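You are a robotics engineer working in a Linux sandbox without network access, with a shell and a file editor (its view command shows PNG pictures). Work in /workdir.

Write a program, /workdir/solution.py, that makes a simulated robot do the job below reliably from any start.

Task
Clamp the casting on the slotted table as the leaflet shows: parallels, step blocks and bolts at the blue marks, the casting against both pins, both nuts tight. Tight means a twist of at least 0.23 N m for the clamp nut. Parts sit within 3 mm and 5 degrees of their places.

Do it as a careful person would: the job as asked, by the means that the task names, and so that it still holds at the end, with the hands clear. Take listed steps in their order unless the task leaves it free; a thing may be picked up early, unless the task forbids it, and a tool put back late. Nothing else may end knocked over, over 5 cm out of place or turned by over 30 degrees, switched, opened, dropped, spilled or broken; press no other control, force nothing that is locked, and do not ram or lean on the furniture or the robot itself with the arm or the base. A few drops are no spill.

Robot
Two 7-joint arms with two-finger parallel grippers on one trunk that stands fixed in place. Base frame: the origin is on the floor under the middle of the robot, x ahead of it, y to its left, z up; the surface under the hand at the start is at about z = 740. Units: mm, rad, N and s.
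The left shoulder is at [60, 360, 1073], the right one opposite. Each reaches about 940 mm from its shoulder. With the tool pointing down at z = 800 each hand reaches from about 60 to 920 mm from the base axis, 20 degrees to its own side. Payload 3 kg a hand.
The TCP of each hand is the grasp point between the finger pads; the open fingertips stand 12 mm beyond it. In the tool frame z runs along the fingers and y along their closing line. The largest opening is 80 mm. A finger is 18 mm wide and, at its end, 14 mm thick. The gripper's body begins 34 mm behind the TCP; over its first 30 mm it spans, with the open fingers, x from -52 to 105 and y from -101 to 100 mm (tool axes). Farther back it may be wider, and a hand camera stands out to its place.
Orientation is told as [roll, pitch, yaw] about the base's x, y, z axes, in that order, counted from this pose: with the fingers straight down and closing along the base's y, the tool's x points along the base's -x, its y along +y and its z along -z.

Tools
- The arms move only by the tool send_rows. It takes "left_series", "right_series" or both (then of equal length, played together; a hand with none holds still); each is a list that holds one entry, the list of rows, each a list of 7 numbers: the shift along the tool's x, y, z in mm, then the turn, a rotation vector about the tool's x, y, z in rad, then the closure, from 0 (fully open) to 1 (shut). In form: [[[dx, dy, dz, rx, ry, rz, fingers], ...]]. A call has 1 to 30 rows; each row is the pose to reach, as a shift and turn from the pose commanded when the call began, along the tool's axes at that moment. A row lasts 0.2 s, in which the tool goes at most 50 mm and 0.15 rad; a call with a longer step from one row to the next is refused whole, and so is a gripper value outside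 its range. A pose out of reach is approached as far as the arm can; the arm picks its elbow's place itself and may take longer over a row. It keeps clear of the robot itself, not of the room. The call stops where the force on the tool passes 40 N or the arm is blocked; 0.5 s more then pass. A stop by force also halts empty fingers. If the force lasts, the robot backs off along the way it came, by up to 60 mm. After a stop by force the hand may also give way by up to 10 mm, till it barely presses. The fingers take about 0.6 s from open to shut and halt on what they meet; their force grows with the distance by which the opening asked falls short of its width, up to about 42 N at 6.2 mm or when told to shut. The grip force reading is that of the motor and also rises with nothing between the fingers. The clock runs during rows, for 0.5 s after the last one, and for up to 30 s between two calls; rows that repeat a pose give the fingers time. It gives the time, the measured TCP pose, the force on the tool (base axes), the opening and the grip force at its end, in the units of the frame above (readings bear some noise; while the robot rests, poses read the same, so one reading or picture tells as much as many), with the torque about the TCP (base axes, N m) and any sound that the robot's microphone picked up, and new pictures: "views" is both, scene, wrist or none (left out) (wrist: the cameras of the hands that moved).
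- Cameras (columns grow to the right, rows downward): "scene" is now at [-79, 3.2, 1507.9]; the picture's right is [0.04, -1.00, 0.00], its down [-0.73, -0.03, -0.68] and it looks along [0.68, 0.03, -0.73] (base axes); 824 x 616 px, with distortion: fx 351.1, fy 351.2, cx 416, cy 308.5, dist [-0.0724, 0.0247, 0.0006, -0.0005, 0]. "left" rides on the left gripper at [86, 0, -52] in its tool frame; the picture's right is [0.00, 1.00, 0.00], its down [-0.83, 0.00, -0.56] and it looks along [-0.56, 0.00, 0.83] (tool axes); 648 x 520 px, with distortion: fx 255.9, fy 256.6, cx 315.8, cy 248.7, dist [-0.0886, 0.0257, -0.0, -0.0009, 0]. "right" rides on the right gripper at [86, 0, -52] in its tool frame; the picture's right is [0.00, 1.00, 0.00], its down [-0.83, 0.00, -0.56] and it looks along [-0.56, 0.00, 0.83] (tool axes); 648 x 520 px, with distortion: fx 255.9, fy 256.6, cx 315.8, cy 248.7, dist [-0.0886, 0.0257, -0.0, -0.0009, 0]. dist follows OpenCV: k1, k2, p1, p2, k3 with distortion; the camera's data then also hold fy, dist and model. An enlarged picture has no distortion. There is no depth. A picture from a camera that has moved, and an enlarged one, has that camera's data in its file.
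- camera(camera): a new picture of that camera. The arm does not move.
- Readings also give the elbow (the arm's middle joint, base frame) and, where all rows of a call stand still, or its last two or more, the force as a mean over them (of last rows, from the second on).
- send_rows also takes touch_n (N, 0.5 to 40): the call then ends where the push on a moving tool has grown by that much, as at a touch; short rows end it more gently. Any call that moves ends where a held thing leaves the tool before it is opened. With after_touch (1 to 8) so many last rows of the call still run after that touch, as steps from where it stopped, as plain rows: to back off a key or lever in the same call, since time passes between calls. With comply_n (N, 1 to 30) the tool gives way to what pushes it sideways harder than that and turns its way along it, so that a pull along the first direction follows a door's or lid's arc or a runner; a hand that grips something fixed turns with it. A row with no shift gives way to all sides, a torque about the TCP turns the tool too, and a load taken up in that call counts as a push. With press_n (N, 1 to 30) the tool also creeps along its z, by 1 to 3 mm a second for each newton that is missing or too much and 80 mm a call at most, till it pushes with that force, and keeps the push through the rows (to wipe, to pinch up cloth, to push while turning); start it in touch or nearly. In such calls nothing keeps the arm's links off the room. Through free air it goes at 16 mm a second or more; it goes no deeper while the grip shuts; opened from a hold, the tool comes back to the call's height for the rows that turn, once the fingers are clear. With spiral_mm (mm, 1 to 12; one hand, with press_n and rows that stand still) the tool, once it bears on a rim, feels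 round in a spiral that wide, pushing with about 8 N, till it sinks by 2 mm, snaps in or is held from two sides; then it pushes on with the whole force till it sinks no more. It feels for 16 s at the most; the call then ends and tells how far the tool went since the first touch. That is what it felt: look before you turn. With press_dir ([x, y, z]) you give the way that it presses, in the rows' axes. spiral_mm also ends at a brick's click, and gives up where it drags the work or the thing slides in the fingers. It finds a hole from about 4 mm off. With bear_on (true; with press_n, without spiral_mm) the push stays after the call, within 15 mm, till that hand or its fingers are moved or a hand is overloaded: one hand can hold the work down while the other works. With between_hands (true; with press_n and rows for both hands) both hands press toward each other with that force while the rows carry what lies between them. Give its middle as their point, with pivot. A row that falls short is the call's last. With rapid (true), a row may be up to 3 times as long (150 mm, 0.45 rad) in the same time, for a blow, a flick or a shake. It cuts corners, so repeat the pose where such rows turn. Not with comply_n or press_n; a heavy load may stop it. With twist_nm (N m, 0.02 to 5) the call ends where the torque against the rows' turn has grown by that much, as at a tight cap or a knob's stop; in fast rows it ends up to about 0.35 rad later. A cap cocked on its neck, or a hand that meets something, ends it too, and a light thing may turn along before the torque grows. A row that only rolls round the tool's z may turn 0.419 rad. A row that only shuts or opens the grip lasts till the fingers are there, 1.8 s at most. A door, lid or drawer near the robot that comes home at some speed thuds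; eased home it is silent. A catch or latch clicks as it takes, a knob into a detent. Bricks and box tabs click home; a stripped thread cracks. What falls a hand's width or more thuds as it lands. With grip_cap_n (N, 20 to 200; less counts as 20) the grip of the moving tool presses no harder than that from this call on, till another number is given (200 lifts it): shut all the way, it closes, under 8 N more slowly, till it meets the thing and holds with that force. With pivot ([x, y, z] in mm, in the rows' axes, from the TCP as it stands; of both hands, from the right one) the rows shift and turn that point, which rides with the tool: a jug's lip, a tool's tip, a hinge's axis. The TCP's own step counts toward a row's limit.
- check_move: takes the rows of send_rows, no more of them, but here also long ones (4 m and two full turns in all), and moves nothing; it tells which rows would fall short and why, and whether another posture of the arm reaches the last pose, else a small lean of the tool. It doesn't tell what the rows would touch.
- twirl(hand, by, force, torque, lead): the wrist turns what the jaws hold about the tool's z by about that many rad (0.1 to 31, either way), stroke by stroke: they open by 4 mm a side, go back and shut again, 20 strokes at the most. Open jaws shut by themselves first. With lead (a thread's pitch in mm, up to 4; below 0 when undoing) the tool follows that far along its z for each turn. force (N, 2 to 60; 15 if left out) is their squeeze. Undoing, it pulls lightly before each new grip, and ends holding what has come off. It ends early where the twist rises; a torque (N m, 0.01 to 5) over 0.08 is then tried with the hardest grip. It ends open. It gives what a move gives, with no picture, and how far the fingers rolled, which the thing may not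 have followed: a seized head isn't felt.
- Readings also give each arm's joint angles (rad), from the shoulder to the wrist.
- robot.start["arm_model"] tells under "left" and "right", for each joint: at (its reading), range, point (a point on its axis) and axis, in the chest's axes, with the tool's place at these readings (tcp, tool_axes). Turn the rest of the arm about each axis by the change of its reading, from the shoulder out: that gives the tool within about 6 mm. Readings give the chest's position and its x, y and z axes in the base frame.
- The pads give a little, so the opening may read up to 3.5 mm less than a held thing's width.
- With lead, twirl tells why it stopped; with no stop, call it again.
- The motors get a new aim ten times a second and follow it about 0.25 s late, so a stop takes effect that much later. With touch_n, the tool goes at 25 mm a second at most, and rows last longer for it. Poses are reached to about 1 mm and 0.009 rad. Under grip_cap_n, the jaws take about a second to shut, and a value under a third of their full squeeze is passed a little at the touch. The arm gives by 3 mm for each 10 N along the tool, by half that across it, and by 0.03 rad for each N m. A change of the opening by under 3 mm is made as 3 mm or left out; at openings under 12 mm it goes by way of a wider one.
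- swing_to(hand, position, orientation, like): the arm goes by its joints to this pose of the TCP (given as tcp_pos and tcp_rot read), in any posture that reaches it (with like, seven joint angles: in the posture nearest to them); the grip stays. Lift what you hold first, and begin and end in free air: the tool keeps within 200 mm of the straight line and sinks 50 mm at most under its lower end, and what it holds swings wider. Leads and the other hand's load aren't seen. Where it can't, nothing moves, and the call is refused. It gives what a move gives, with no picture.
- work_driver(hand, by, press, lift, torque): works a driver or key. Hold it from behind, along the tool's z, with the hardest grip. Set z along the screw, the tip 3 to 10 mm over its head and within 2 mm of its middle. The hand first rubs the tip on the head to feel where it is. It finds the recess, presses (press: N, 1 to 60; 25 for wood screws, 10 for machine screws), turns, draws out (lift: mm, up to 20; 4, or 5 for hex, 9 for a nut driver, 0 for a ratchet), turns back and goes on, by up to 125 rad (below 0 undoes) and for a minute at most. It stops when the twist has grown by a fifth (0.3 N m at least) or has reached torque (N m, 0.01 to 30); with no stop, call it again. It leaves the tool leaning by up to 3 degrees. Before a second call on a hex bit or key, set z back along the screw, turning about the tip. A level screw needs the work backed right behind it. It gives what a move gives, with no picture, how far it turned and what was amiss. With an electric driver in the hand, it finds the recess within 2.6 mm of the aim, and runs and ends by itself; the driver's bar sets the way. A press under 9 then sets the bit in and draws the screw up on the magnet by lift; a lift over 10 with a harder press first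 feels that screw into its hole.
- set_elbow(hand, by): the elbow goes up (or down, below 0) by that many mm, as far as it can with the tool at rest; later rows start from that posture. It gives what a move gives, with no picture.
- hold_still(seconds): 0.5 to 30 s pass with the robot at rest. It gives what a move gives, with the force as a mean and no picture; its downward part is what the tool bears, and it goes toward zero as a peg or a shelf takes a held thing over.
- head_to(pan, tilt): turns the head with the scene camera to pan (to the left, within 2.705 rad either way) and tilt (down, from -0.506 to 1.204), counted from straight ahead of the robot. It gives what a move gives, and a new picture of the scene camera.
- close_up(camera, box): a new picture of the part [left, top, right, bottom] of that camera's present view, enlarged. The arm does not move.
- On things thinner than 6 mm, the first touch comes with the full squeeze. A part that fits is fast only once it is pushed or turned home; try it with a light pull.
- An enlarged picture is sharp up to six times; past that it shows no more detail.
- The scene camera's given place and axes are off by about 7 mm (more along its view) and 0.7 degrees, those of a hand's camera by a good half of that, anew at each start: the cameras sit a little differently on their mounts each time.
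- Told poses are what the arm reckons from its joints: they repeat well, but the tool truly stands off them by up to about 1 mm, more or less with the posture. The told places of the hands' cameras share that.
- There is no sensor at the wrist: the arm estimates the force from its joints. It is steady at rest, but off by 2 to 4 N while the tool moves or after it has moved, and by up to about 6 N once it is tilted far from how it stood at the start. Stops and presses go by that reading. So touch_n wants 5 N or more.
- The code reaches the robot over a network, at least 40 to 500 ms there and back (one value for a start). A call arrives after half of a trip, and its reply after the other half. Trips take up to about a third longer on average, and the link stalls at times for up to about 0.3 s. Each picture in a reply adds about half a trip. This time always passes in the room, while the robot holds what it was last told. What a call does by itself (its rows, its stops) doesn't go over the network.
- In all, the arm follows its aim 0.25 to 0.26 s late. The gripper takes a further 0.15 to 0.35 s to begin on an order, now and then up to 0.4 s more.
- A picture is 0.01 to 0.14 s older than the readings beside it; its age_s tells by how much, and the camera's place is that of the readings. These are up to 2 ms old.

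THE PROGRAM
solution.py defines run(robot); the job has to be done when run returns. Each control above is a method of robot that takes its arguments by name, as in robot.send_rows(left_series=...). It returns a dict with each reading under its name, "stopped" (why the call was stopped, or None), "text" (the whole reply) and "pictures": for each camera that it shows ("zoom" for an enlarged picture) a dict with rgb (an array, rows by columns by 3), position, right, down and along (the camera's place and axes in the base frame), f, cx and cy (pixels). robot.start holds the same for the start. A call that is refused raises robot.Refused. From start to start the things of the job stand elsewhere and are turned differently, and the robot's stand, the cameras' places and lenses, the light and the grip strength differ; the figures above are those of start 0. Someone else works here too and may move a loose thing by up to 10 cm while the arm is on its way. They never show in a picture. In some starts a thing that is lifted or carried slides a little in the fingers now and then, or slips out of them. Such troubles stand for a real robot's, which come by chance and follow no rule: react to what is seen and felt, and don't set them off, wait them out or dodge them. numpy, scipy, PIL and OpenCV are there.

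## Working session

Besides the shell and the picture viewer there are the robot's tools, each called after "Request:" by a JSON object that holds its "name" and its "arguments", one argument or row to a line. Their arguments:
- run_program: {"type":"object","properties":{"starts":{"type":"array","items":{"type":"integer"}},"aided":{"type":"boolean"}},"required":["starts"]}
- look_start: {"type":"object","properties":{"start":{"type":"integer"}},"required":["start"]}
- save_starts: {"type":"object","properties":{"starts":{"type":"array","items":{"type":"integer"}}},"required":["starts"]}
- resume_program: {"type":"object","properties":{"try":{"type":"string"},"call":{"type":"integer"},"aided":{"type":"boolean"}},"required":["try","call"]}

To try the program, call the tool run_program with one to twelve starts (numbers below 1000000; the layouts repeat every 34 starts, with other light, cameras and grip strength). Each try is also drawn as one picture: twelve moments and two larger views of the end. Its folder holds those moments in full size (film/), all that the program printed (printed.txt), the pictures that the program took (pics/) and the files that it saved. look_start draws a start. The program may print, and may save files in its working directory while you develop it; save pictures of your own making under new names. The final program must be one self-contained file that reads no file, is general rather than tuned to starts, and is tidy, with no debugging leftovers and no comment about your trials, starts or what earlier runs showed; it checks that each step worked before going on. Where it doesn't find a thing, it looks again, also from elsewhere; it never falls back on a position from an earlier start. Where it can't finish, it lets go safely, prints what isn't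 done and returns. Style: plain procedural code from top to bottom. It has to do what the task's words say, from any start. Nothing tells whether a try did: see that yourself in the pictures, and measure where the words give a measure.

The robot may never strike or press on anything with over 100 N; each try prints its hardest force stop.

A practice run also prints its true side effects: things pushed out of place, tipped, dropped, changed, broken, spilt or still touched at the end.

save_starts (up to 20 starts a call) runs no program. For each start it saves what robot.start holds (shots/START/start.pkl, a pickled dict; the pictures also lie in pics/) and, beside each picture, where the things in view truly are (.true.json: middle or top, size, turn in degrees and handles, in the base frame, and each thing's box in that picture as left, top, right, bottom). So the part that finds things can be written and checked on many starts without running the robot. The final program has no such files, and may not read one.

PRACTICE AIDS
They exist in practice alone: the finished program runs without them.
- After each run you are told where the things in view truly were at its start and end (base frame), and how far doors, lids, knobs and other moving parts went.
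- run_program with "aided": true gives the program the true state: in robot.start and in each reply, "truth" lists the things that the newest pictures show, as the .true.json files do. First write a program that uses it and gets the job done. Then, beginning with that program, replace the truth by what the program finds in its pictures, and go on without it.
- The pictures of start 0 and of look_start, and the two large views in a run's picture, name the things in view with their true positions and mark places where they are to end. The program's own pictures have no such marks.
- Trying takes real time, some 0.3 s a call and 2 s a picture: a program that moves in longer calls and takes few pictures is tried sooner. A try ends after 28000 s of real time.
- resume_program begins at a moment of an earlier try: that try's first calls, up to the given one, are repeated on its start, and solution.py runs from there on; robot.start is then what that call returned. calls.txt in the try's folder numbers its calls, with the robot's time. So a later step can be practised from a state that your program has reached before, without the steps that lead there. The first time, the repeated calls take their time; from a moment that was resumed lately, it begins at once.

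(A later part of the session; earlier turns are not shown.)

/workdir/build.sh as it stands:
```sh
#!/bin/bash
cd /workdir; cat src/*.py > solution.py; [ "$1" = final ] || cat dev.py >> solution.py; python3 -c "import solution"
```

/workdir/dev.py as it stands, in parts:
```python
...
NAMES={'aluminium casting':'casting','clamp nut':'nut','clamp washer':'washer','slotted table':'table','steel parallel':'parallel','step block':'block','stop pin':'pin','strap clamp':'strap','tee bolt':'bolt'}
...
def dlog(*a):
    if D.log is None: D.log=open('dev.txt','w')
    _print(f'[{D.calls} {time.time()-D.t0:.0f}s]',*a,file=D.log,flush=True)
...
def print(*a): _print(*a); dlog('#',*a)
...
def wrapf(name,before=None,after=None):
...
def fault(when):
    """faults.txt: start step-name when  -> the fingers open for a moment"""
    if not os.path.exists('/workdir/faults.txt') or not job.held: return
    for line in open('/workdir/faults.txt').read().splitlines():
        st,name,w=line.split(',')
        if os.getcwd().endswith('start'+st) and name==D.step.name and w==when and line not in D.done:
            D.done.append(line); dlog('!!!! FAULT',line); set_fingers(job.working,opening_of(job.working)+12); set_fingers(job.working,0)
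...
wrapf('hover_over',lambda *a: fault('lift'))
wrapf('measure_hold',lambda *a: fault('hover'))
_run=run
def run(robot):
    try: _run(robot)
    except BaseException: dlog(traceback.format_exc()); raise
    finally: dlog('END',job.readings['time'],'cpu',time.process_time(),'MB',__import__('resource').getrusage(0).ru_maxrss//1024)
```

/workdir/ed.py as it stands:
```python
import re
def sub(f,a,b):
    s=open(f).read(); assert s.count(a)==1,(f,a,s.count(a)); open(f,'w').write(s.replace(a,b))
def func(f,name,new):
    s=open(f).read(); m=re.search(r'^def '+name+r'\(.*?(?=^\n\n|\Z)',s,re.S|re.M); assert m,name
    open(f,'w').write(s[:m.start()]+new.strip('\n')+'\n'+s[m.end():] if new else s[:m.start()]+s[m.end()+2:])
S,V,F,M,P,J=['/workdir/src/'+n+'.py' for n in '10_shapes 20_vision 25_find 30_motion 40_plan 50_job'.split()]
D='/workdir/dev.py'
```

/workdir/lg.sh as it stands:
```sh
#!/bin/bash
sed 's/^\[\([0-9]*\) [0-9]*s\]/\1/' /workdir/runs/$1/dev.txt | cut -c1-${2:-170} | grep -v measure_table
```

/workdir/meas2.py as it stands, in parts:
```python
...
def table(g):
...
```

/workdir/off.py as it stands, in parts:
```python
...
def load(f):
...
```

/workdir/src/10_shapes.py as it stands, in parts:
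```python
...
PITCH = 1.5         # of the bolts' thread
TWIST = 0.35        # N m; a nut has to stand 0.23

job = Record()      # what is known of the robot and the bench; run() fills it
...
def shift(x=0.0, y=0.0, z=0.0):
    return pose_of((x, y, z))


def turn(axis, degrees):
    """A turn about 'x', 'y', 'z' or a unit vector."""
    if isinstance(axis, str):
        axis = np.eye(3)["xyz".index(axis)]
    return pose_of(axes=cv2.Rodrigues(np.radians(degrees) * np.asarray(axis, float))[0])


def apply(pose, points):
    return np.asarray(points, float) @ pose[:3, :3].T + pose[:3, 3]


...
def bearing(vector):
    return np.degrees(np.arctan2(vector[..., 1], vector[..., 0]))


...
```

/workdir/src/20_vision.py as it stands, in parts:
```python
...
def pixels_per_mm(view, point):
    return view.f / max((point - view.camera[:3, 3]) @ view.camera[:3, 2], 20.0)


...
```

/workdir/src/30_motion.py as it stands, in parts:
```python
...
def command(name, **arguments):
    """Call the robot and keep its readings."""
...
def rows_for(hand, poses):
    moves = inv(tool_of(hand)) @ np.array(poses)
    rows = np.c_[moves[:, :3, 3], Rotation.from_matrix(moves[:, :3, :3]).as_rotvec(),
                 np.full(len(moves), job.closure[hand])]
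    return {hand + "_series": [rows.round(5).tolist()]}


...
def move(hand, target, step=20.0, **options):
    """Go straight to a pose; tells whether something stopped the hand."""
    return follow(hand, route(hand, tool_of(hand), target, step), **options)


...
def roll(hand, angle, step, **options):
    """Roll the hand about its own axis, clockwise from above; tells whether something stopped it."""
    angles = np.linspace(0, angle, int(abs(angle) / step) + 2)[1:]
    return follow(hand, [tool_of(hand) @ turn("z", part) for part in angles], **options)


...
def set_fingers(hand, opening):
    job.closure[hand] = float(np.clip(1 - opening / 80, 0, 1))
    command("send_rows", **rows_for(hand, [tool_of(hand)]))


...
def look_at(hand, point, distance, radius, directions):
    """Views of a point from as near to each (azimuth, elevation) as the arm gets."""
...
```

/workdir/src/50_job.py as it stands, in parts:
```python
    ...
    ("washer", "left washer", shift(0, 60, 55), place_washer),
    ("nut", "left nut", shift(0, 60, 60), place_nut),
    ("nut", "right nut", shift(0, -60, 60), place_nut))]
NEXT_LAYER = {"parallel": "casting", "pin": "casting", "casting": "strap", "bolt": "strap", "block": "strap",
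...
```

```bash
cd /workdir && cat > e2.py <<'EOF'
from ed import *
sub(J,'''    ("nut", "left nut", shift(0, 60, 60), place_nut),
    ("nut", "right nut", shift(0, -60, 60), place_nut))]''','''    ("nut", "right nut", shift(0, -60, 60), place_nut),     # first: its twist draws the casting toward the pins
    ("nut", "left nut", shift(0, 60, 60), place_nut))]''')
sub(S,'TWIST = 0.35 ','TWIST = 0.27 ')
func(D,'b_check','''
def profile(hand,shut):
    move(hand,D.start@turn('z',-5)); move(hand,D.start)
    if shut: set_fingers(hand,0)
    out=[]
    for k in range(1,19):
        r=command('send_rows',**rows_for(hand,[D.start@turn('z',2.5*k)]*3)); out.append(r[hand+'_wrist_torque'][2])
    if shut: dlog('  TEXT',r['text'][:700].replace('\\n',' | '))
    set_fingers(hand,38); after=job.readings[hand+'_wrist_torque'][2]; move(hand,D.start)
    dlog('  PROFILE',shut,' '.join(f'{t:.2f}' for t in out),'after',after)
def b_check(hand,part,step,grip):
    if part.kind=='nut' and os.path.exists('/workdir/probe') and os.getcwd().split('start')[-1] in open('/workdir/probe').read().split():
        out=[]
        for tw in (0.1,0.15,0.2,0.25):
            for st in (1.5,15):
                move(hand,D.start@turn('z',-5)); move(hand,D.start); r=roll(hand,45 if st<5 else 170,st,twist_nm=tw); out.append(f'{tw}/{st}:{D.rolled:.0f}' if r else f'{tw}/{st}:-')
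        dlog('  PROFILE free',*out); move(hand,D.start)
        profile(hand,False); profile(hand,True)
        for tw in (0.3,0.4):
            move(hand,D.start); r=command('twirl',hand=hand,by=1.5,force=60,torque=tw,lead=1.5)
            dlog('  PROFILE twirl',tw,r['text'][:260].replace('\\n',' | '),r.get('fingers rolled'),r.get('strokes'))
            set_fingers(hand,38)
        move(hand,D.start)
''')
sub(D,'''wrapf('measure_hold',lambda *a: fault('hover'))''','''wrapf('measure_hold',lambda *a: fault('hover'))
_follow=follow
def follow(hand,poses,**k):
    if job.held and len(poses)>12 and not k and os.path.exists('/workdir/faults.txt') and sys._getframe(1).f_code.co_name=='travel':
        if _follow(hand,poses[:len(poses)//2]): return True
        fault('carry'); poses=poses[len(poses)//2:]
    return _follow(hand,poses,**k)
_work=work
def work():
    _work()
    if os.path.exists('/workdir/gaps'):
        for y in (30,-30):
            v=look_at(job.working,apply(job.table,[26,y,35]),150,22,[(bearing(job.table[:3,0])-bearing(job.table[:3,3]-job.shoulders[job.working]),90)])[0]; cv2.imwrite(f'gap{y}.png',v.rgb[::-1,::-1,::-1])
            dlog('GAP',pixels_per_mm(v,apply(job.table,[26,y,35])),apply(inv(job.table),v.camera[:3,3]),[(NAMES[u['name']],apply(inv(job.table),u['centre']),u['tilt']) for u in D.truth if NAMES.get(u['name']) in('pin','casting')])''')
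EOF
python3 e2.py && echo "9 12" > probe && touch gaps && cat > faults.txt <<'EOF'
6,back parallel,carry
6,right pin,hover
6,left bolt,lift
6,left washer,carry
12,front parallel,lift
12,casting,carry
12,right strap,carry
12,right nut,lift
16,left pin,carry
16,left bolt,carry
16,left step block,carry
16,left nut,carry
EOF
./build.sh
```

```text
Traceback (most recent call last):
  File "/workdir/e2.py", line 30, in <module>
    sub(D,'''wrapf('measure_hold',lambda *a: fault('hover'))''','''wrapf('measure_hold',lambda *a: fault('hover'))
    ~~~^^^^^^^^^^^^^^^^^^^^^^^^^^^^^^^^^^^^^^^^^^^^^^^^^^^^^^^^^^^^^^^^^^^^^^^^^^^^^^^^^^^^^^^^^^^^^^^^^^^^^^^^^^^
    _follow=follow
    ^^^^^^^^^^^^^^
    ...<10 lines>...
                v=look_at(job.working,apply(job.table,[26,y,35]),150,22,[(bearing(job.table[:3,0])-bearing(job.table[:3,3]-job.shoulders[job.working]),90)])[0]; cv2.imwrite(f'gap{y}.png',v.rgb[::-1,::-1,::-1])
                ^^^^^^^^^^^^^^^^^^^^^^^^^^^^^^^^^^^^^^^^^^^^^^^^^^^^^^^^^^^^^^^^^^^^^^^^^^^^^^^^^^^^^^^^^^^^^^^^^^^^^^^^^^^^^^^^^^^^^^^^^^^^^^^^^^^^^^^^^^^^^^^^^^^^^^^^^^^^^^^^^^^^^^^^^^^^^^^^^^^^^^^^^^^^^^^^^
                dlog('GAP',pixels_per_mm(v,apply(job.table,[26,y,35])),apply(inv(job.table),v.camera[:3,3]),[(NAMES[u['name']],apply(inv(job.table),u['centre']),u['tilt']) for u in D.truth if NAMES.get(u['name']) in('pin','casting')])''')
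                ^^^^^^^^^^^^^^^^^^^^^^^^^^^^^^^^^^^^^^^^^^^^^^^^^^^^^^^^^^^^^^^^^^^^^^^^^^^^^^^^^^^^^^^^^^^^^^^^^^^^^^^^^^^^^^^^^^^^^^^^^^^^^^^^^^^^^^^^^^^^^^^^^^^^^^^^^^^^^^^^^^^^^^^^^^^^^^^^^^^^^^^^^^^^^^^^^^^^^^^^^^^^^^^^^^^^^^^^^^^^^^
  File "/workdir/ed.py", line 3, in sub
    s=open(f).read(); assert s.count(a)==1,(f,a,s.count(a)); open(f,'w').write(s.replace(a,b))
                             ^^^^^^^^^^^^^
AssertionError: ('/workdir/dev.py', "wrapf('measure_hold',lambda *a: fault('hover'))", 0)
```

Request:
{"name": "run_program", "arguments": {
  "starts": [9,6,12,16],
  "aided": true
}}

```text
start 9: the program ran to its end; ended at 13219 s after 6363 calls; force stops 20, the hardest at 95 N; side effects: none; picture: runs/019_start9/film.png
truly, at the start (base frame, mm): slotted table middle [686.0, -87.0, 756.0], turned -85.0 degrees; aluminium casting middle [742.0, 275.0, 768.0], turned -116.0 degrees; stop pin middle [611.0, 360.0, 763.0], turned 35.0 degrees; tee bolt middle [547.0, 237.0, 796.0], turned -89.0 degrees; steel parallel middle [820.0, -467.0, 749.0], turned -143.0 degrees; step block middle [755.0, 165.0, 773.0], turned 23.0 degrees; strap clamp middle [652.0, 259.0, 766.0], turned -89.0 degrees; clamp washer middle [633.0, 158.0, 762.0], turned -89.0 degrees; stop pin middle [568.0, -436.0, 775.0], turned -88.0 degrees; tee bolt middle [557.0, -385.0, 796.0], turned -100.0 degrees; steel parallel middle [716.0, -433.0, 761.0], turned -100.0 degrees; step block middle [743.0, -240.0, 752.0], turned 8.0 degrees; strap clamp middle [657.0, -423.0, 766.0], turned -100.0 degrees; clamp washer middle [654.0, -321.0, 762.0], turned -100.0 degrees; clamp nut middle [532.0, 189.0, 760.0], turned 77.0 degrees; clamp nut middle [558.0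, -208.0, 748.0], turned 3.0 degrees
truly, at the end (base frame, mm): slotted table middle [618.0, -48.0, 756.0], turned -66.0 degrees; aluminium casting middle [618.0, -46.0, 806.0], turned -66.0 degrees; stop pin middle [637.0, -7.0, 783.0], turned 24.0 degrees; tee bolt middle [608.0, 13.0, 797.0], turned -161.0 degrees; steel parallel middle [632.0, -43.0, 781.0], turned -65.0 degrees; step block middle [755.0, 165.0, 773.0], turned 23.0 degrees; strap clamp middle [652.0, 259.0, 766.0], turned -89.0 degrees; clamp washer middle [633.0, 158.0, 762.0], turned -89.0 degrees; stop pin middle [661.0, -62.0, 783.0], turned -36.0 degrees; tee bolt middle [591.0, 6.0, 797.0], turned -71.0 degrees; steel parallel middle [607.0, -54.0, 781.0], turned -66.0 degrees; step block middle [743.0, -240.0, 752.0], turned 8.0 degrees; strap clamp middle [657.0, -423.0, 766.0], turned -100.0 degrees; clamp washer middle [654.0, -321.0, 762.0], turned -100.0 degrees; clamp nut middle [532.0, 189.0, 760.0], turned 77.0 degrees; clamp nut middle [558.0, -208.0, 748.0], turned 3.0 degrees
Mishap: the parallel is not where it was.
Mishap: the table is not where it was.
Mishap: the left hand was stopped on its way.
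Mishap: the left hand was stopped on its way.
Mishap: the left hand was stopped on its way.
Mishap: the left hand was stopped on its way.
Mishap: the left hand was stopped on its way.
Mishap: the left hand was stopped on its way.
Mishap: the left hand was stopped on its way.
Mishap: the left hand was stopped on its way.
Mishap: the left hand was stopped on its way.
Mishap: no bolt was found.
Mishap: no bolt was found.
Mishap: no bolt was found.
Mishap: no bolt was found.
Mishap: no bolt was found.
Mishap: no bolt was found.
Mishap: no bolt was found.
Mishap: no bolt was found.
Mishap: no bolt was found.
Mishap: no bolt was found.
Mishap: no bolt was found.
Mishap: no bolt was found.
Mishap: no bolt was found.
Mishap: no bolt was found.
Mishap: no bolt was found.
Mishap: no bolt was found.
Mishap: no bolt was found.
Mishap: no bolt was found.
Mishap: no bolt was found.
Mishap: no bolt was found.
Mishap: no bolt was found.
Mishap: no bolt was found.
Mishap: no bolt was found.
Mishap: no bolt was found.
Mishap: no bolt was found.
Mishap: no bolt was found.
Giving up: too many mishaps.
Not done: the right bolt is not in its place; the right step block is not in its place; the left step block is not in its place; the left strap is not in its place; the right strap is not in its place; the right washer is not in its place; the left washer is not in its place; the right nut is not in its place; the left nut is not in its place.

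start 6: the program ran to its end; ended at 1406 s after 761 calls; force stops 0; side effects: none; picture: runs/019_start6/film.png
truly, at the start (base frame, mm): slotted table middle [709.0, 26.0, 756.0], turned -102.0 degrees; aluminium casting middle [873.0, 336.0, 756.0], turned -52.0 degrees; stop pin middle [573.0, 460.0, 747.0], turned 90.0 degrees; tee bolt middle [573.0, 351.0, 796.0], turned -91.0 degrees; steel parallel middle [792.0, -306.0, 761.0], turned 150.0 degrees; step block middle [747.0, 218.0, 773.0], turned 1.0 degrees; strap clamp middle [678.0, 370.0, 766.0], turned -91.0 degrees; clamp washer middle [657.0, 270.0, 762.0], turned -91.0 degrees; stop pin middle [629.0, -343.0, 775.0], turned 37.0 degrees; tee bolt middle [564.0, -304.0, 796.0], turned -90.0 degrees; steel parallel middle [719.0, -368.0, 761.0], turned -60.0 degrees; step block middle [741.0, -219.0, 773.0], turned 116.0 degrees; strap clamp middle [669.0, -324.0, 766.0], turned -90.0 degrees; clamp washer middle [649.0, -224.0, 762.0], turned -90.0 degrees; clamp nut middle [631.0, 325.0, 760.0], turned -133.0 degrees; clamp nut middle [553.0, -150.0, 748.0], turned -132.0 degrees
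truly, at the end (base frame, mm): slotted table middle [709.0, 26.0, 756.0], turned -102.0 degrees; aluminium casting middle [710.0, 27.0, 806.0], turned -103.0 degrees; stop pin middle [748.0, 48.0, 783.0], turned -12.0 degrees; tee bolt middle [722.0, 85.0, 798.0], turned -108.0 degrees; steel parallel middle [695.0, 29.0, 781.0], turned 78.0 degrees; step block middle [719.0, 126.0, 793.0], turned -102.0 degrees; strap clamp middle [724.0, 93.0, 820.0], turned 77.0 degrees; clamp washer middle [722.0, 84.0, 829.0], turned -108.0 degrees; stop pin middle [735.0, -10.0, 783.0], turned 66.0 degrees; tee bolt middle [698.0, -33.0, 798.0], turned -18.0 degrees; step block middle [677.0, -68.0, 793.0], turned -102.0 degrees; strap clamp middle [695.0, -42.0, 820.0], turned -103.0 degrees; clamp washer middle [697.0, -33.0, 829.0], turned -88.0 degrees; clamp nut middle [722.0, 85.0, 840.0], turned 15.0 degrees; clamp nut middle [698.0, -33.0, 840.0], turned -38.0 degrees; clamp parts board middle [672.0, 325.0, 752.0], turned -91.0 degrees
Mishap: the casting is not where it was.
Mishap: the nut slipped out.
The casting is clamped.

start 12: the program ran to its end; ended at 1419 s after 856 calls; force stops 0; side effects: none; picture: runs/019_start12/film.png
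truly, at the start (base frame, mm): slotted table middle [693.0, -13.0, 756.0], turned -114.0 degrees; aluminium casting middle [748.0, 415.0, 765.0], turned 154.0 degrees; stop pin middle [621.0, 386.0, 775.0], turned 25.0 degrees; tee bolt middle [555.0, 300.0, 796.0], turned -86.0 degrees; steel parallel middle [725.0, -431.0, 761.0], turned -109.0 degrees; step block middle [743.0, 249.0, 773.0], turned 91.0 degrees; strap clamp middle [659.0, 327.0, 766.0], turned -86.0 degrees; clamp washer middle [645.0, 226.0, 762.0], turned -86.0 degrees; stop pin middle [438.0, -400.0, 763.0], turned 162.0 degrees; tee bolt middle [532.0, -344.0, 796.0], turned -109.0 degrees; steel parallel middle [682.0, -416.0, 761.0], turned -109.0 degrees; step block middle [777.0, -231.0, 752.0], turned -60.0 degrees; strap clamp middle [625.0, -397.0, 766.0], turned -109.0 degrees; clamp washer middle [639.0, -296.0, 762.0], turned -109.0 degrees; clamp nut middle [571.0, 176.0, 760.0], turned 97.0 degrees; clamp nut middle [545.0, -269.0, 760.0], turned -30.0 degrees
truly, at the end (base frame, mm): slotted table middle [693.0, -13.0, 756.0], turned -114.0 degrees; aluminium casting middle [694.0, -12.0, 806.0], turned 66.0 degrees; stop pin middle [711.0, -53.0, 783.0], turned -18.0 degrees; tee bolt middle [716.0, 43.0, 798.0], turned -119.0 degrees; step block middle [721.0, 82.0, 793.0], turned -114.0 degrees; strap clamp middle [720.0, 50.0, 820.0], turned 67.0 degrees; clamp washer middle [717.0, 42.0, 829.0], turned -112.0 degrees; stop pin middle [735.0, 1.0, 783.0], turned 156.0 degrees; tee bolt middle [670.0, -68.0, 798.0], turned -29.0 degrees; steel parallel middle [679.0, -7.0, 781.0], turned -114.0 degrees; step block middle [641.0, -99.0, 793.0], turned -114.0 degrees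; strap clamp middle [666.0, -76.0, 820.0], turned -114.0 degrees; clamp washer middle [669.0, -68.0, 829.0], turned -82.0 degrees; clamp nut middle [716.0, 42.0, 840.0], turned -109.0 degrees; clamp nut middle [670.0, -68.0, 840.0], turned 132.0 degrees; clamp parts board middle [635.0, -353.0, 752.0], turned -109.0 degrees
Mishap: the casting is not where it was.
The casting is clamped.

start 16: the program ran to its end; ended at 1407 s after 754 calls; force stops 0; side effects: none; picture: runs/019_start16/film.png
truly, at the start (base frame, mm): slotted table middle [673.0, 40.0, 756.0], turned -103.0 degrees; aluminium casting middle [709.0, 397.0, 768.0], turned 136.0 degrees; stop pin middle [575.0, 452.0, 763.0], turned 60.0 degrees; tee bolt middle [510.0, 336.0, 796.0], turned -93.0 degrees; steel parallel middle [808.0, -280.0, 745.0], turned 92.0 degrees; step block middle [718.0, 293.0, 773.0], turned -20.0 degrees; strap clamp middle [615.0, 351.0, 766.0], turned -93.0 degrees; clamp washer middle [591.0, 252.0, 762.0], turned -93.0 degrees; stop pin middle [563.0, -366.0, 775.0], turned -126.0 degrees; tee bolt middle [541.0, -333.0, 796.0], turned -77.0 degrees; steel parallel middle [707.0, -315.0, 761.0], turned -77.0 degrees; step block middle [698.0, -172.0, 773.0], turned 161.0 degrees; strap clamp middle [648.0, -328.0, 766.0], turned -77.0 degrees; clamp washer middle [606.0, -236.0, 762.0], turned -77.0 degrees; clamp nut middle [512.0, 298.0, 760.0], turned 78.0 degrees; clamp nut middle [545.0, -172.0, 748.0], turned 41.0 degrees
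truly, at the end (base frame, mm): slotted table middle [673.0, 40.0, 756.0], turned -103.0 degrees; aluminium casting middle [674.0, 40.0, 806.0], turned 77.0 degrees; stop pin middle [712.0, 62.0, 783.0], turned 42.0 degrees; tee bolt middle [687.0, 99.0, 798.0], turned -108.0 degrees; steel parallel middle [659.0, 43.0, 781.0], turned -102.0 degrees; step block middle [684.0, 140.0, 793.0], turned -103.0 degrees; strap clamp middle [689.0, 107.0, 820.0], turned 77.0 degrees; clamp washer middle [687.0, 98.0, 829.0], turned -134.0 degrees; stop pin middle [699.0, 4.0, 783.0], turned -65.0 degrees; tee bolt middle [661.0, -18.0, 798.0], turned -18.0 degrees; step block middle [639.0, -54.0, 793.0], turned -103.0 degrees; strap clamp middle [659.0, -27.0, 820.0], turned -103.0 degrees; clamp washer middle [661.0, -18.0, 829.0], turned -108.0 degrees; clamp nut middle [687.0, 99.0, 840.0], turned -124.0 degrees; clamp nut middle [661.0, -18.0, 840.0], turned 130.0 degrees; clamp parts board middle [608.0, 306.0, 752.0], turned -93.0 degrees
Mishap: the front parallel does not sit in its place.
Mishap: the strap slipped out.
The casting is clamped.
```

```bash
cd /workdir && tail -32 dev.py | cut -c1-120 | head -12; ./lg.sh 019_start9 210 | sed 's/  */ /g' | head -120
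```

```text
wrapf('find_on_table',lambda kind,views: dump('table_'+kind,views,kind=kind),lambda r,t,kind,views: (dlog(f'  on table {
def a_roll(r,t,hand,angle,step,**k):
    if k: D.rolled=angle_between(tool_of(hand)[:3,0],D.before[:3,0]); D.tq=job.readings[hand+'_wrist_torque'][2]; D.op=o
wrapf('roll',lambda hand,*a,**k: setattr(D,'before',tool_of(hand)),a_roll)
def a_stroke(r,t,hand,start,angle,step,twist):
    D.start=start; D.strokes=getattr(D,'strokes',0)+1
    if D.truth and (r or angle<100 or D.strokes%4==0): command('camera',camera=hand); more=near(start[:3,3])
    else: more=[]
    dlog(f'  stroke {angle} twist {twist} {r} rolled {D.rolled:.0f} tq {D.tq} {D.op} off',tool_of(hand)[:3,3]-start[:3,3
wrapf('stroke',None,a_stroke)
def profile(hand,shut):
    move(hand,D.start@turn('z',-5)); move(hand,D.start)
28 leaflet (array([216. , 42. , -30.9]), np.float64(-1.0), np.float64(4.504040794421984))
28 == survey [ 670.9 -387.8 740.9] 0
34 stock v11 14.3s washer0.86 strap0.78 parallel0.74 pin0.73 bolt0.69 parallel0.65 nut0.60 
34 == survey [670.9 212.2 740.9] 0
42 stock v13 5.4s washer0.89 strap0.86 pin0.86 block0.83 casting0.77 bolt0.66 nut0.63 
50 stock v15 0.4s parallel0.86 | parallel err [-0.9 -0.2 -0. ] tilt 0.0/0 dyaw 0.3
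51 plan parallel 1.4s right cost 6.5 w 10 open 22 at [-1.3 0. 16.4] lean 10/10
54 pick_up v17 parallel 0.09 err [ 7.8 86.9 -0.1] tilt 0.1/0 dyaw -7.3
54 # Mishap: the parallel is not where it was.
55 == survey [ 800. -469. 740.]
61 stock v18 3.0s washer0.85 strap0.84 parallel0.76 parallel0.89 block0.83 bolt0.42 
61 == inspect
67 stock v20 0.2s nut0.60 block0.83 
75 stock v22 0.4s parallel0.90 | parallel err [-1.6 -0.5 -0. ] tilt 0.0/0 dyaw -0.1
76 plan parallel 1.3s right cost 8.2 w 76 open 80 at [ 0. -1.1 16.5] lean 15/15
79 pick_up v24 parallel 0.95 err [-1.4 -0.5 -0.2] tilt 1.5/0 dyaw -0.0
86 hold v25 0.7s 0.88 moved [-0.5 -0.6 0.8] [-0.2 -1.7 0.1] err [-0. -0.5 -1.3] tilt 1.7/0 dyaw 0.3
92 lower 0.2
95 sits v26 back parallel True 0.92 [ 0.7 -0.1 0.1] 0.2 true [ 0.7 -0.3 0. ] 0 tilt 0
103 stock v27 0.4s strap0.86 parallel0.93 | parallel err [-0.7 -0.2 -0. ] tilt 0.0/0 dyaw 0.4
104 plan parallel 1.5s right cost 6.5 w 76 open 80 at [ 0. 0. 15.] lean 0/0
107 pick_up v29 parallel 0.95 err [-0.7 -0.3 -0.4] tilt 0.7/0 dyaw 0.3
114 hold v30 0.7s 0.90 moved [-0.6 -0.4 0.4] [ 0.1 -1.1 0. ] err [-0.2 -0.9 -1.1] tilt 0.9/0 dyaw 0.4
121 lower 0.2
124 sits v31 front parallel True 0.92 [1. 0.2 0.1] 0.4 true [1.3 0.1 0. ] -1 tilt 0
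132 stock v32 0.5s strap0.76 pin0.84 bolt0.74 | pin err [-1.4 -0.3 0.1] tilt 0.0/0 dyaw -2.6
133 plan pin 0.9s right cost 5.0 w 14 open 26 at [ 2.8 -1.2 32.9] lean 0/0
136 pick_up v34 pin 0.86 err [-1.2 -0.1 -0. ] tilt 0.2/0 dyaw -2.6
143 hold v35 0.6s 0.80 moved [-2.1 -0.5 1.4] [-0.3 0.9 0. ] err [ 0.5 -0.8 -1.2] tilt 0.9/1 dyaw -2.4
150 lower -0.5
153 sits v36 right pin True 0.82 [ 0.6 0.1 -0. ] 0.0 true [ 0.4 -1. 0. ] 31 tilt 0
161 stock v37 0.4s pin0.88 | pin err [-0.9 -0.3 0.1] tilt 0.0/0 dyaw -31.6
162 plan pin 1.4s left cost 5.9 w 14 open 26 at [-2.9 0.2 46.2] lean 10/10
165 pick_up v39 pin 0.87 err [-0.9 -0.2 -0.1] tilt 0.1/0 dyaw -31.6
172 hold v40 0.6s 0.86 moved [-0.2 -0.2 0. ] [ 0. -0.2 0. ] err [-1.1 -0.9 0.2] tilt 0.6/0 dyaw -31.3
179 lower 0.4
182 sits v41 left pin True 0.82 [ 0.4 -0.3 0. ] 0.1 true [ 0.7 -0.8 0. ] 1 tilt 0
190 stock v42 0.6s casting0.87 | casting err [-0.8 -0.2 0.3] tilt 0.0/0 dyaw -0.3
191 plan casting 1.9s left cost 5.9 w 52 open 64 at [ 0.5 0. 16.1] lean 10/10
194 pick_up v44 casting 0.85 err [-1.2 -1.1 -0.8] tilt 0.6/0 dyaw -0.3
201 hold v45 1.3s 0.81 moved [-1.6 -0.4 0.7] [ 0.1 0.2 -0. ] err [-0.7 -1.7 -1. ] tilt 0.2/0 dyaw -0.4
209 lower -0.0
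215 sits v46 casting True 0.81 [ 1.3 0.8 -0.1] 0.5 true [ 2.1 0.8 -0.6] -1 tilt 0
223 stock v47 0.6s washer0.81 strap0.79 block0.83 bolt0.77 nut0.88 | bolt err [-0.1 -0.3 -0.5] tilt 0.0/0 dyaw 1.4
224 plan bolt 2.2s left cost 4.7 w 10 open 22 at [ 0. 0. 54.4] lean 0/0
227 pick_up v49 bolt 0.81 err [-0.4 -0.3 -0.5] tilt 0.1/0 dyaw 1.1
234 hold v50 0.6s 0.87 moved [-0.4 -0.4 -0.2] [ 0.1 -0. -0. ] err [-0.2 -0.2 0.1] tilt 0.2/0 dyaw -0.2
240 lower 1.7
251 sits v51 left bolt True 0.79 [ 1.2 -0.3 0. ] 0.2 true [2.2 0. 0.5] 0 tilt 0
256 STOP send_rows stopped in row 4 (left hand): the force on the tool passed its limit at 50 N (the readings are from after the stop); the commanded pose is now the measured one
257 # Mishap: the table is not where it was.
258 STOP send_rows stopped in row 4 (left hand): the force on the tool passed its limit at 51 N (the readings are from after the stop); the commanded pose is now the measured one
258 == survey [677. -25.2 740. ]
260 STOP send_rows stopped in row 3 (left hand): the force on the tool passed its limit at 50 N (the readings are from after the stop); the commanded pose is now the measured one
260 # Mishap: the left hand was stopped on its way.
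261 STOP send_rows stopped in row 3 (left hand): the force on the tool passed its limit at 51 N (the readings are from after the stop); the commanded pose is now the measured one
261 == survey [668.5 -20.5 740. ]
263 STOP send_rows stopped in row 3 (left hand): the force on the tool passed its limit at 95 N (the readings are from after the stop); the commanded pose is now the measured one
263 # Mishap: the left hand was stopped on its way.
264 STOP send_rows stopped in row 4 (left hand): the force on the tool passed its limit at 68 N (the readings are from after the stop); the commanded pose is now the measured one
264 == survey [661.5 -17. 740. ]
266 STOP send_rows stopped in row 3 (left hand): the force on the tool passed its limit at 48 N (the readings are from after the stop); the commanded pose is now the measured one
266 # Mishap: the left hand was stopped on its way.
267 STOP send_rows stopped in row 3 (left hand): the force on the tool passed its limit at 50 N (the readings are from after the stop); the commanded pose is now the measured one
267 == survey [652.5 -13.9 740. ]
269 STOP send_rows stopped in row 4 (left hand): the force on the tool passed its limit at 48 N (the readings are from after the stop); the commanded pose is now the measured one
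269 # Mishap: the left hand was stopped on its way.
270 STOP send_rows stopped in row 3 (left hand): the force on the tool passed its limit at 50 N (the readings are from after the stop); the commanded pose is now the measured one
270 == survey [646.1 -10.4 740. ]
272 STOP send_rows stopped in row 4 (left hand): the force on the tool passed its limit at 47 N (the readings are from after the stop); the commanded pose is now the measured one
272 # Mishap: the left hand was stopped on its way.
273 STOP send_rows stopped in row 3 (left hand): the force on the tool passed its limit at 50 N (the readings are from after the stop); the commanded pose is now the measured one
273 == survey [638.5 -7.4 740. ]
275 STOP send_rows stopped in row 4 (left hand): the force on the tool passed its limit at 48 N (the readings are from after the stop); the commanded pose is now the measured one
275 # Mishap: the left hand was stopped on its way.
276 STOP send_rows stopped in row 4 (left hand): the force on the tool passed its limit at 79 N (the readings are from after the stop); the commanded pose is now the measured one
276 == survey [631.5 -5. 740. ]
278 STOP send_rows stopped in row 4 (left hand): the force on the tool passed its limit at 42 N (the readings are from after the stop); the commanded pose is now the measured one
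278 # Mishap: the left hand was stopped on its way.
279 STOP send_rows stopped in row 3 (left hand): the force on the tool passed its limit at 50 N (the readings are from after the stop); the commanded pose is now the measured one
279 == survey [626.3 -0.3 740. ]
281 STOP send_rows stopped in row 4 (left hand): the force on the tool passed its limit at 50 N (the readings are from after the stop); the commanded pose is now the measured one
281 # Mishap: the left hand was stopped on its way.
282 STOP send_rows stopped in row 3 (left hand): the force on the tool passed its limit at 52 N (the readings are from after the stop); the commanded pose is now the measured one
282 == survey [617.7 2. 740. ]
284 STOP send_rows stopped in row 4 (left hand): the force on the tool passed its limit at 47 N (the readings are from after the stop); the commanded pose is now the measured one
284 # Mishap: the left hand was stopped on its way.
285 STOP send_rows stopped in row 4 (left hand): the force on the tool passed its limit at 53 N (the readings are from after the stop); the commanded pose is now the measured one
285 == survey [608.6 6.6 740. ]
291 stock v53 0.6s washer0.74 bolt0.74 nut0.76 washer0.85 strap0.81 block0.86 nut0.76 block0.83 
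291 == inspect
297 sits v55 casting True 0.81 [ 0.4 1.8 -0. ] 1.0 true [ 0.8 1.8 -0.6] 0 tilt 0
297 stock v55 0.3s washer0.74 strap0.76 bolt0.74 nut0.76 block0.85 
297 on table bolt 2s None
305 stock v57 1.1s washer0.76 strap0.76 bolt0.72 | bolt err [-1.3 -0.6 -0.5] tilt 0.0/0 dyaw 5.2
306 plan bolt 2.4s right cost 4.7 w 10 open 22 at [ 0. 0. 75.4] lean 0/0
309 pick_up v59 bolt 0.80 err [-0.9 -0.7 -0.4] tilt 0.3/0 dyaw 4.8
316 hold v60 1.0s 0.81 moved [ 0. -0.5 0.9] [-0.3 0.5 0.1] err [ 0. -0.3 -1. ] tilt 0.4/0 dyaw 4.3
322 lower 0.3
333 sits v61 left bolt True 0.77 [ 0.2 -0.4 0. ] 0.1 true [-2.7 0.3 0.5] -5 tilt 0
335 sits v62 left bolt True 0.79 [-1.8 -0.2 0. ] 0.2 true [-2.7 0.3 0.5] -5 tilt 0
343 stock v63 1.0s | bolt err [ 383.3 -766. -49.3] tilt 93.3/0 dyaw -14.5
343 == survey [ 602.6 -348.5 742. ] 0
349 stock v65 1.6s washer0.84 strap0.76 nut0.70 
349 == survey [517.6 -48.5 742. ] 0
355 stock v67 2.1s washer0.76 nut0.71 washer0.79 nut0.77 block0.54 
355 == survey [602.6 251.5 742. ] 0
363 stock v69 0.5s washer0.87 strap0.82 block0.78 nut0.77 
363 == inspect
369 sits v71 left bolt True 0.77 [-2.4 -0.2 0. ] 0.2 true [-2.7 0.3 0.5] -5 tilt 0
369 sits v71 casting True 0.87 [ 0.5 1.8 -0.1] 0.7 true [ 0.8 1.8 -0.6] 0 tilt 0
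369 stock v71 1.7s washer0.76 nut0.73 block0.85 
369 on table bolt 3s None
369 == survey [732.4 -48.3 742. ] 0
375 stock v73 0.5s washer0.73 strap0.76 nut0.78 block0.89 block0.85 
375 == survey [ 602.4 -598.3 742. ] 0
383 stock v75 0.4s washer0.73 strap0.81 
383 == survey [602.4 501.7 742. ] 0
391 stock v77 0.2s strap0.76 block0.89 
391 == survey [ 402.4 -298.3 742. ] 0
```

View /workdir/runs/019_start9/film.png

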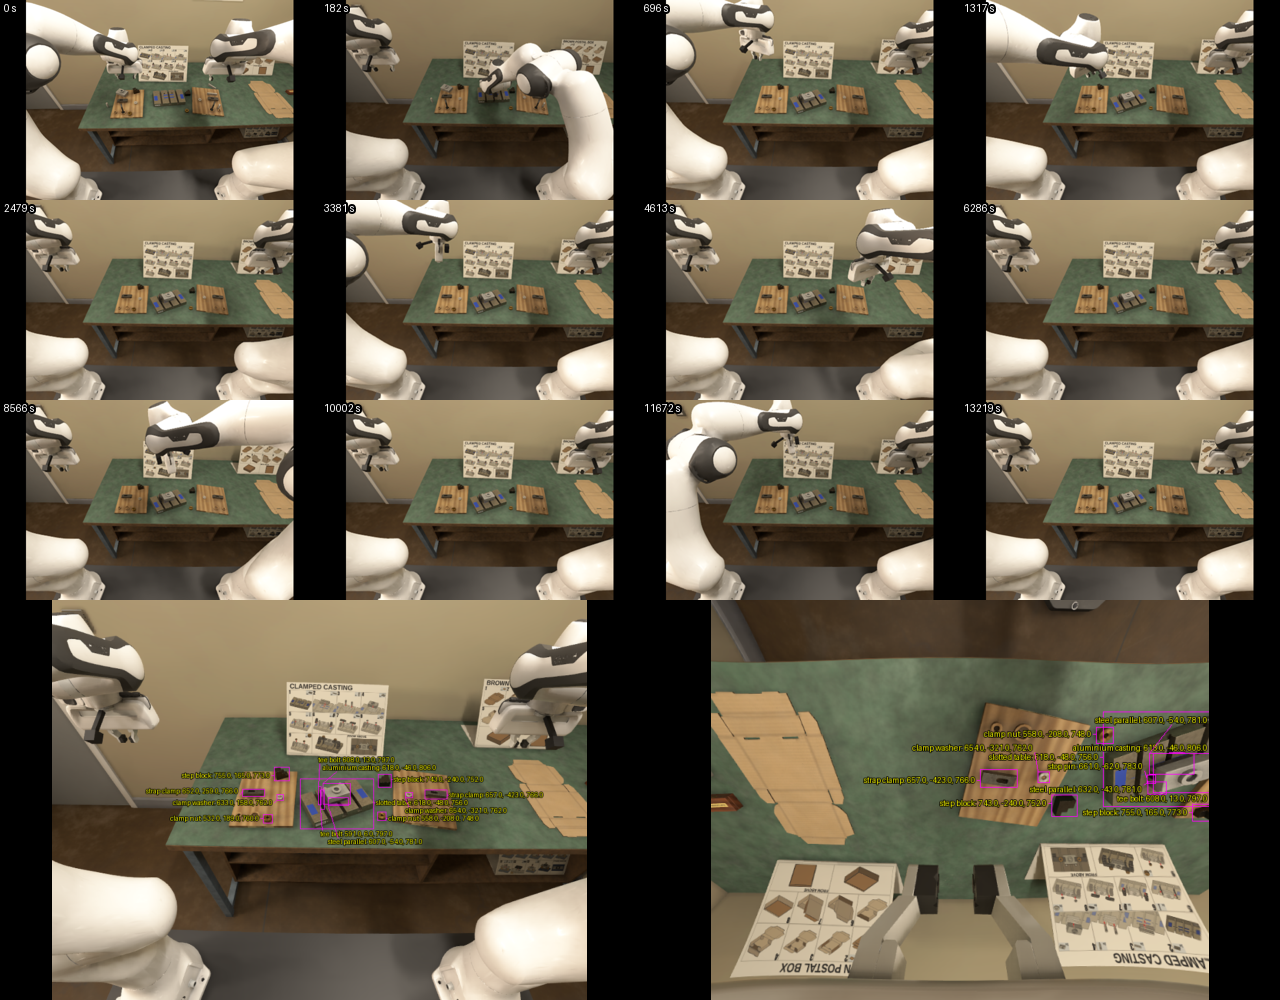

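```bash
cd /workdir && sed -n 246,262p runs/019_start9/calls.txt | cut -c1-420; ls runs/019_start9 | head -20; ls runs/019_start9/pics | sed -n 55,75p; du -sh runs/019_start9; df -h /workdir | tail -1
```

```text
246 490.6 s send_rows
247 495.1 s send_rows
248 500.5 s send_rows
249 502.4 s send_rows
250 504.1 s send_rows
251 504.6 s close_up
252 507.6 s send_rows
253 509.1 s send_rows
254 510.5 s send_rows
255 512.0 s send_rows
256 513.5 s send_rows
257 513.9 s close_up
258 515.7 s send_rows
259 516.2 s check_move
260 517.7 s send_rows
261 519.1 s send_rows
262 519.6 s check_move
calls.txt
d010_leaflet.pkl
d012_stock.pkl
d014_stock.pkl
d016_stock.pkl
d019_stock.pkl
d021_stock.pkl
d023_stock.pkl
d025_hold.pkl
d026_sits.pkl
d028_stock.pkl
d030_hold.pkl
d031_sits.pkl
d033_stock.pkl
d035_hold.pkl
d036_sits.pkl
d038_stock.pkl
d040_hold.pkl
d041_sits.pkl
d043_stock.pkl
1011_zoom.json
1011_zoom.png
1014_zoom.json
1014_zoom.png
1019_zoom.json
1019_zoom.png
1022_zoom.json
1022_zoom.png
1026_zoom.json
1026_zoom.png
1029_zoom.json
1029_zoom.png
1034_zoom.json
1034_zoom.png
1037_zoom.json
1037_zoom.png
1040_zoom.json
1040_zoom.png
1043_zoom.json
1043_zoom.png
1046_zoom.json
2.0G	runs/019_start9
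/dev/vda        252G  5.3G   76G   7% /
```

```bash
cd /workdir && for s in 6 12 16; do echo "== $s"; ./lg.sh 019_start$s 170 | sed 's/  */ /g' | grep -A14 -B4 "# Mishap" | grep -v "^[0-9]* lower"; done
```

```text
== 6
156 sits v34 left pin True 0.84 [1. 0. 0.] 0.0 true [ 0.6 -0.4 0. ] 4 tilt 0
164 stock v35 0.5s casting0.84 | casting err [-0.1 -0.5 0.3] tilt 0.0/0 dyaw 0.1
165 plan casting 1.0s left cost 11.3 w 52 open 64 at [ 1.2 0. 17.5] lean 15/15
168 pick_up v37 casting 0.15 err [ 5.3 86.9 0.2] tilt 0.8/0 dyaw -0.5
168 # Mishap: the casting is not where it was.
169 == survey [800. 336. 740.]
175 stock v38 1.0s washer0.88 nut0.63 strap0.89 block0.79 casting0.60 
175 == inspect
181 sits v40 back parallel True 0.82 [-0.3 -0.1 -0.1] 0.6 true [ 0. -0. 0.] -1 tilt 0
181 sits v40 front parallel True 0.82 [ 0.3 -0.1 -0.1] 0.1 true [-0. 0. 0.] 0 tilt 0
181 sits v40 right pin True 0.71 [ 0.3 0. -0. ] 0.1 true [-0.1 0.2 0. ] -12 tilt 0
181 sits v40 left pin True 0.75 [ 0.4 -0. -0.1] 0.0 true [ 0.6 -0.4 0. ] 4 tilt 0
181 stock v40 0.2s washer0.88 strap0.74 block0.79 bolt0.80 nut0.68 
189 stock v42 0.5s casting0.84 | casting err [-0.2 -1.4 0.3] tilt 0.0/0 dyaw 0.2
190 plan casting 0.7s left cost 10.8 w 52 open 64 at [ 1.5 0. 17.4] lean 20/20
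193 pick_up v44 casting 0.83 err [-0.3 -1.7 0.8] tilt 0.6/0 dyaw 0.2
200 hold v45 1.2s 0.88 moved [-0.5 -1. -1.1] [-0.5 0.2 0.1] err [-0.9 -1.3 1.6] tilt 0.8/0 dyaw 0.2
211 sits v46 casting True 0.81 [ 1.1 -0.2 0. ] 0.3 true [ 2. 0.4 -0.6] -1 tilt 0
--
605 stock v94 0.5s nut0.88 | nut err [ 0.4 -1.6 0. ] tilt 0.0/0 dyaw 35.6
606 plan nut 0.8s left cost 4.4 w 28 open 40 at [ 0. 0. 15.3] lean 0/0
609 pick_up v96 nut 0.86 err [ 0.7 -1.7 0.3] tilt 0.5/0 dyaw 35.7
614 STOP send_rows stopped in row 8 (left hand): the held thing left the tool; the commanded pose is now the measured one
614 # Mishap: the nut slipped out.
615 == survey [632.7 322.6 740. ]
621 stock v97 0.5s nut0.88 
621 == inspect
627 sits v99 right strap True 0.86 [ 0.6 -0.2 -0. ] 0.3 true [ 0.4 -0.4 -0.5] -1 tilt 0
627 sits v99 right step block True 0.82 [0.8 0.3 0. ] 1.2 true [0.2 0.4 0. ] 0 tilt 0
627 sits v99 right nut True 0.81 [ 1.2 0.3 -0.1] 0.1 true [ 1.5 0. -0. ] -27 tilt 0
627 sits v99 left washer True 0.74 [0.2 0.3 0.1] 0.1 true [ 0.4 0.4 -0.5] -3 tilt 0
627 sits v99 left strap True 0.80 [-0.4 -0.2 -0. ] 0.8 true [ 0.7 -0.3 -0.5] -1 tilt 0
627 sits v99 left step block True 0.82 [ 0.3 0.7 -0. ] 0.1 true [1. 0.9 0. ] 0 tilt 0
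627 sits v99 casting True 0.79 [ 0.2 0.7 -0.2] 0.2 true [ 0.8 1.2 -0.6] -1 tilt 0
627 stock v99 0.2s 
635 stock v101 0.6s nut0.87 | nut err [-0.1 -0.9 0. ] tilt 0.0/0 dyaw -40.3
636 plan nut 0.8s left cost 4.5 w 28 open 40 at [ 0. 0. 15.3] lean 0/0
639 pick_up v103 nut 0.87 err [ 0.3 -1. 0.5] tilt 0.4/0 dyaw -40.4
== 12
217 sits v52 left pin True 0.83 [ 0.4 0.1 -0. ] 0.0 true [-0.7 0.8 0. ] -1 tilt 0
225 stock v53 0.5s casting0.84 | casting err [ 0.2 0.1 -0.1] tilt 11.7/12 dyaw -0.1
226 plan casting 1.1s left cost 4.7 w 52 open 64 at [-0.3 0. 16.2] lean 10/5
229 pick_up v55 casting 0.09 err [-28.6 -56.9 9. ] tilt 11.6/0 dyaw 13.2
229 # Mishap: the casting is not where it was.
230 == survey [748.1 415.1 740. ]
236 stock v56 1.3s washer0.80 strap0.84 block0.67 nut0.81 bolt0.67 casting0.84 
236 == inspect
242 sits v58 back parallel True 0.80 [ 0.4 -0.7 0. ] 0.5 true [ 0. -0.2 0. ] 0 tilt 0
242 sits v58 front parallel True 0.85 [-0.2 0.3 0. ] 0.2 true [-0.9 -0.2 0. ] 0 tilt 0
242 sits v58 right pin True 0.81 [ 0.2 -0.1 0.1] 0.0 true [-0.3 0.8 0. ] 8 tilt 0
242 sits v58 left pin True 0.85 [0.2 0.1 0. ] 0.0 true [-0.7 0.8 0. ] -1 tilt 0
242 stock v58 0.2s washer0.82 strap0.73 bolt0.70 nut0.84 block0.52 
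242 on table block 8s None
250 stock v60 0.5s casting0.87 | casting err [ 0.3 -0. 0.3] tilt 0.0/0 dyaw 0.4
251 plan casting 1.7s left cost 4.5 w 52 open 64 at [-0. 0. 16.2] lean 0/0
254 pick_up v62 casting 0.86 err [ 0.7 -0.3 0.1] tilt 0.6/0 dyaw 0.3
261 hold v63 1.3s 0.81 moved [-2. -0. -0.1] [ 0. 0.2 -0.1] err [-0.5 -0.9 0.5] tilt 0.3/0 dyaw -0.3
== 16
83 pick_up v22 parallel 0.88 err [ 1.2 -0.2 -0.2] tilt 92.3/90 dyaw -0.6
91 hold v23 0.7s 0.86 moved [-5. 0.9 2. ] [ -0.3 -16.5 0.2] err [ 4.2 -0.4 1.5] tilt 163.7/180 dyaw 0.3
100 sits v24 front parallel False 0.84 [-9.9 -1.3 0.1] 1.1 true [-10. -1.5 0. ] 0 tilt 180
100 # Mishap: the front parallel does not sit in its place.
101 == survey [643.9 45.1 740. ]
107 stock v25 2.6s parallel0.72 block0.70 washer0.80 strap0.78 pin0.84 casting0.79 bolt0.72 nut0.63 
107 == inspect
113 sits v27 back parallel True 0.82 [-0. 0.3 -0. ] 0.5 true [-0.2 1.2 0. ] 0 tilt 0
113 stock v27 0.5s parallel0.65 
113 on table block 8s None
121 stock v29 0.7s parallel0.74 | parallel err [-0.2 -0.9 -0. ] tilt 180.0/180 dyaw -0.0
124 plan parallel 3.7s left cost 7.1 w 76 open 80 at [0. 0. 3.] lean 0/0
127 pick_up v31 parallel 0.91 err [-0. 0. -0.3] tilt 179.5/180 dyaw -0.2
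134 hold v32 0.7s 0.93 moved [-0.1 0. 0.6] [ 0.6 -1.1 -0.4] err [ 0.5 -0.3 -0.8] tilt 178.7/179 dyaw -0.3
143 sits v33 front parallel True 0.92 [ 0.2 -0.3 0.1] 0.1 true [-0. -0.2 0. ] 1 tilt 180
151 stock v34 1.9s strap0.72 pin0.74 bolt0.70 | pin err [-1.1 -0.6 0.1] tilt 0.0/0 dyaw 38.4
152 plan pin 1.3s right cost 5.1 w 14 open 26 at [ 0. 0. 44.9] lean 0/0
--
404 stock v76 0.7s strap0.73 | strap err [-0.4 -1.2 0.5] tilt 0.0/0 dyaw -0.1
405 plan strap 1.2s right cost 5.0 w 26 open 38 at [-5.1 0. 9.4] lean 0/0
408 pick_up v78 strap 0.74 err [ 0.3 -0.9 -0.4] tilt 0.3/0 dyaw -0.3
414 STOP send_rows stopped in row 4 (right hand): the held thing left the tool; the commanded pose is now the measured one
414 # Mishap: the strap slipped out.
415 == survey [ 646.9 -323.9 740. ]
421 stock v79 2.7s washer0.87 nut0.52 strap0.73 
421 == inspect
427 sits v81 right bolt True 0.75 [0.3 0.7 0. ] 0.1 true [1.4 0.8 0.5] 0 tilt 0
427 sits v81 right step block True 0.86 [-0.5 -0.6 -0.1] 0.4 true [ 0. -0.2 0. ] 0 tilt 0
427 sits v81 left strap True 0.79 [ 0.7 0. -0.1] 0.6 true [ 0.5 -0.1 -0.5] 0 tilt 0
427 sits v81 casting True 0.86 [ 1. 0.4 -0.2] 0.2 true [ 1. 0.2 -0.6] 0 tilt 0
427 sits v81 left step block True 0.84 [ 1.6 0.2 -0. ] 0.6 true [0.2 0.9 0. ] 0 tilt 0
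427 stock v81 0.2s 
427 on table nut 5s None
435 stock v83 1.0s washer0.69 strap0.86 | strap err [-0.3 -1.1 0.5] tilt 0.0/0 dyaw -0.2
436 plan strap 1.1s right cost 5.9 w 26 open 38 at [-5.1 0. 15.4] lean 0/0
439 pick_up v85 strap 0.80 err [ 0.3 -0.9 -0.5] tilt 0.5/0 dyaw -0.1
446 hold v86 0.8s 0.85 moved [-1.5 -0.2 1.2] [0. 0.2 0.2] err [-0.2 0.1 -0.9] tilt 0.3/0 dyaw -0.0
```

```bash
cd /workdir && ls runs/019_start9/pics | grep -E "^(24|25|26)[0-9]_" ; python3 - <<'EOF'
import cv2,numpy as np,json
r='runs/019_start9/pics/'
ims=[cv2.imread(r+f'{n}_zoom.png')[::-1,::-1] for n in (251,257)]
cv2.imwrite('m.png',np.hstack(ims))
for n in (251,257): print(json.load(open(r+f'{n}_zoom.json')))
EOF
ls runs/019_start9 | grep -v "^[dv][0-9]"
```

```text
253_zoom.json
253_zoom.png
258_zoom.json
258_zoom.png
261_zoom.json
261_zoom.png
266_zoom.json
266_zoom.png
calls.txt
dev.txt
film
film.png
pics
printed.txt
solution.py[ WARN:0@0.007] global loadsave.cpp:275 findDecoder imread_('runs/019_start9/pics/251_zoom.png'): can't open/read file: check file path/integrity
Traceback (most recent call last):
  File "<stdin>", line 3, in <module>
TypeError: 'NoneType' object is not subscriptable
```

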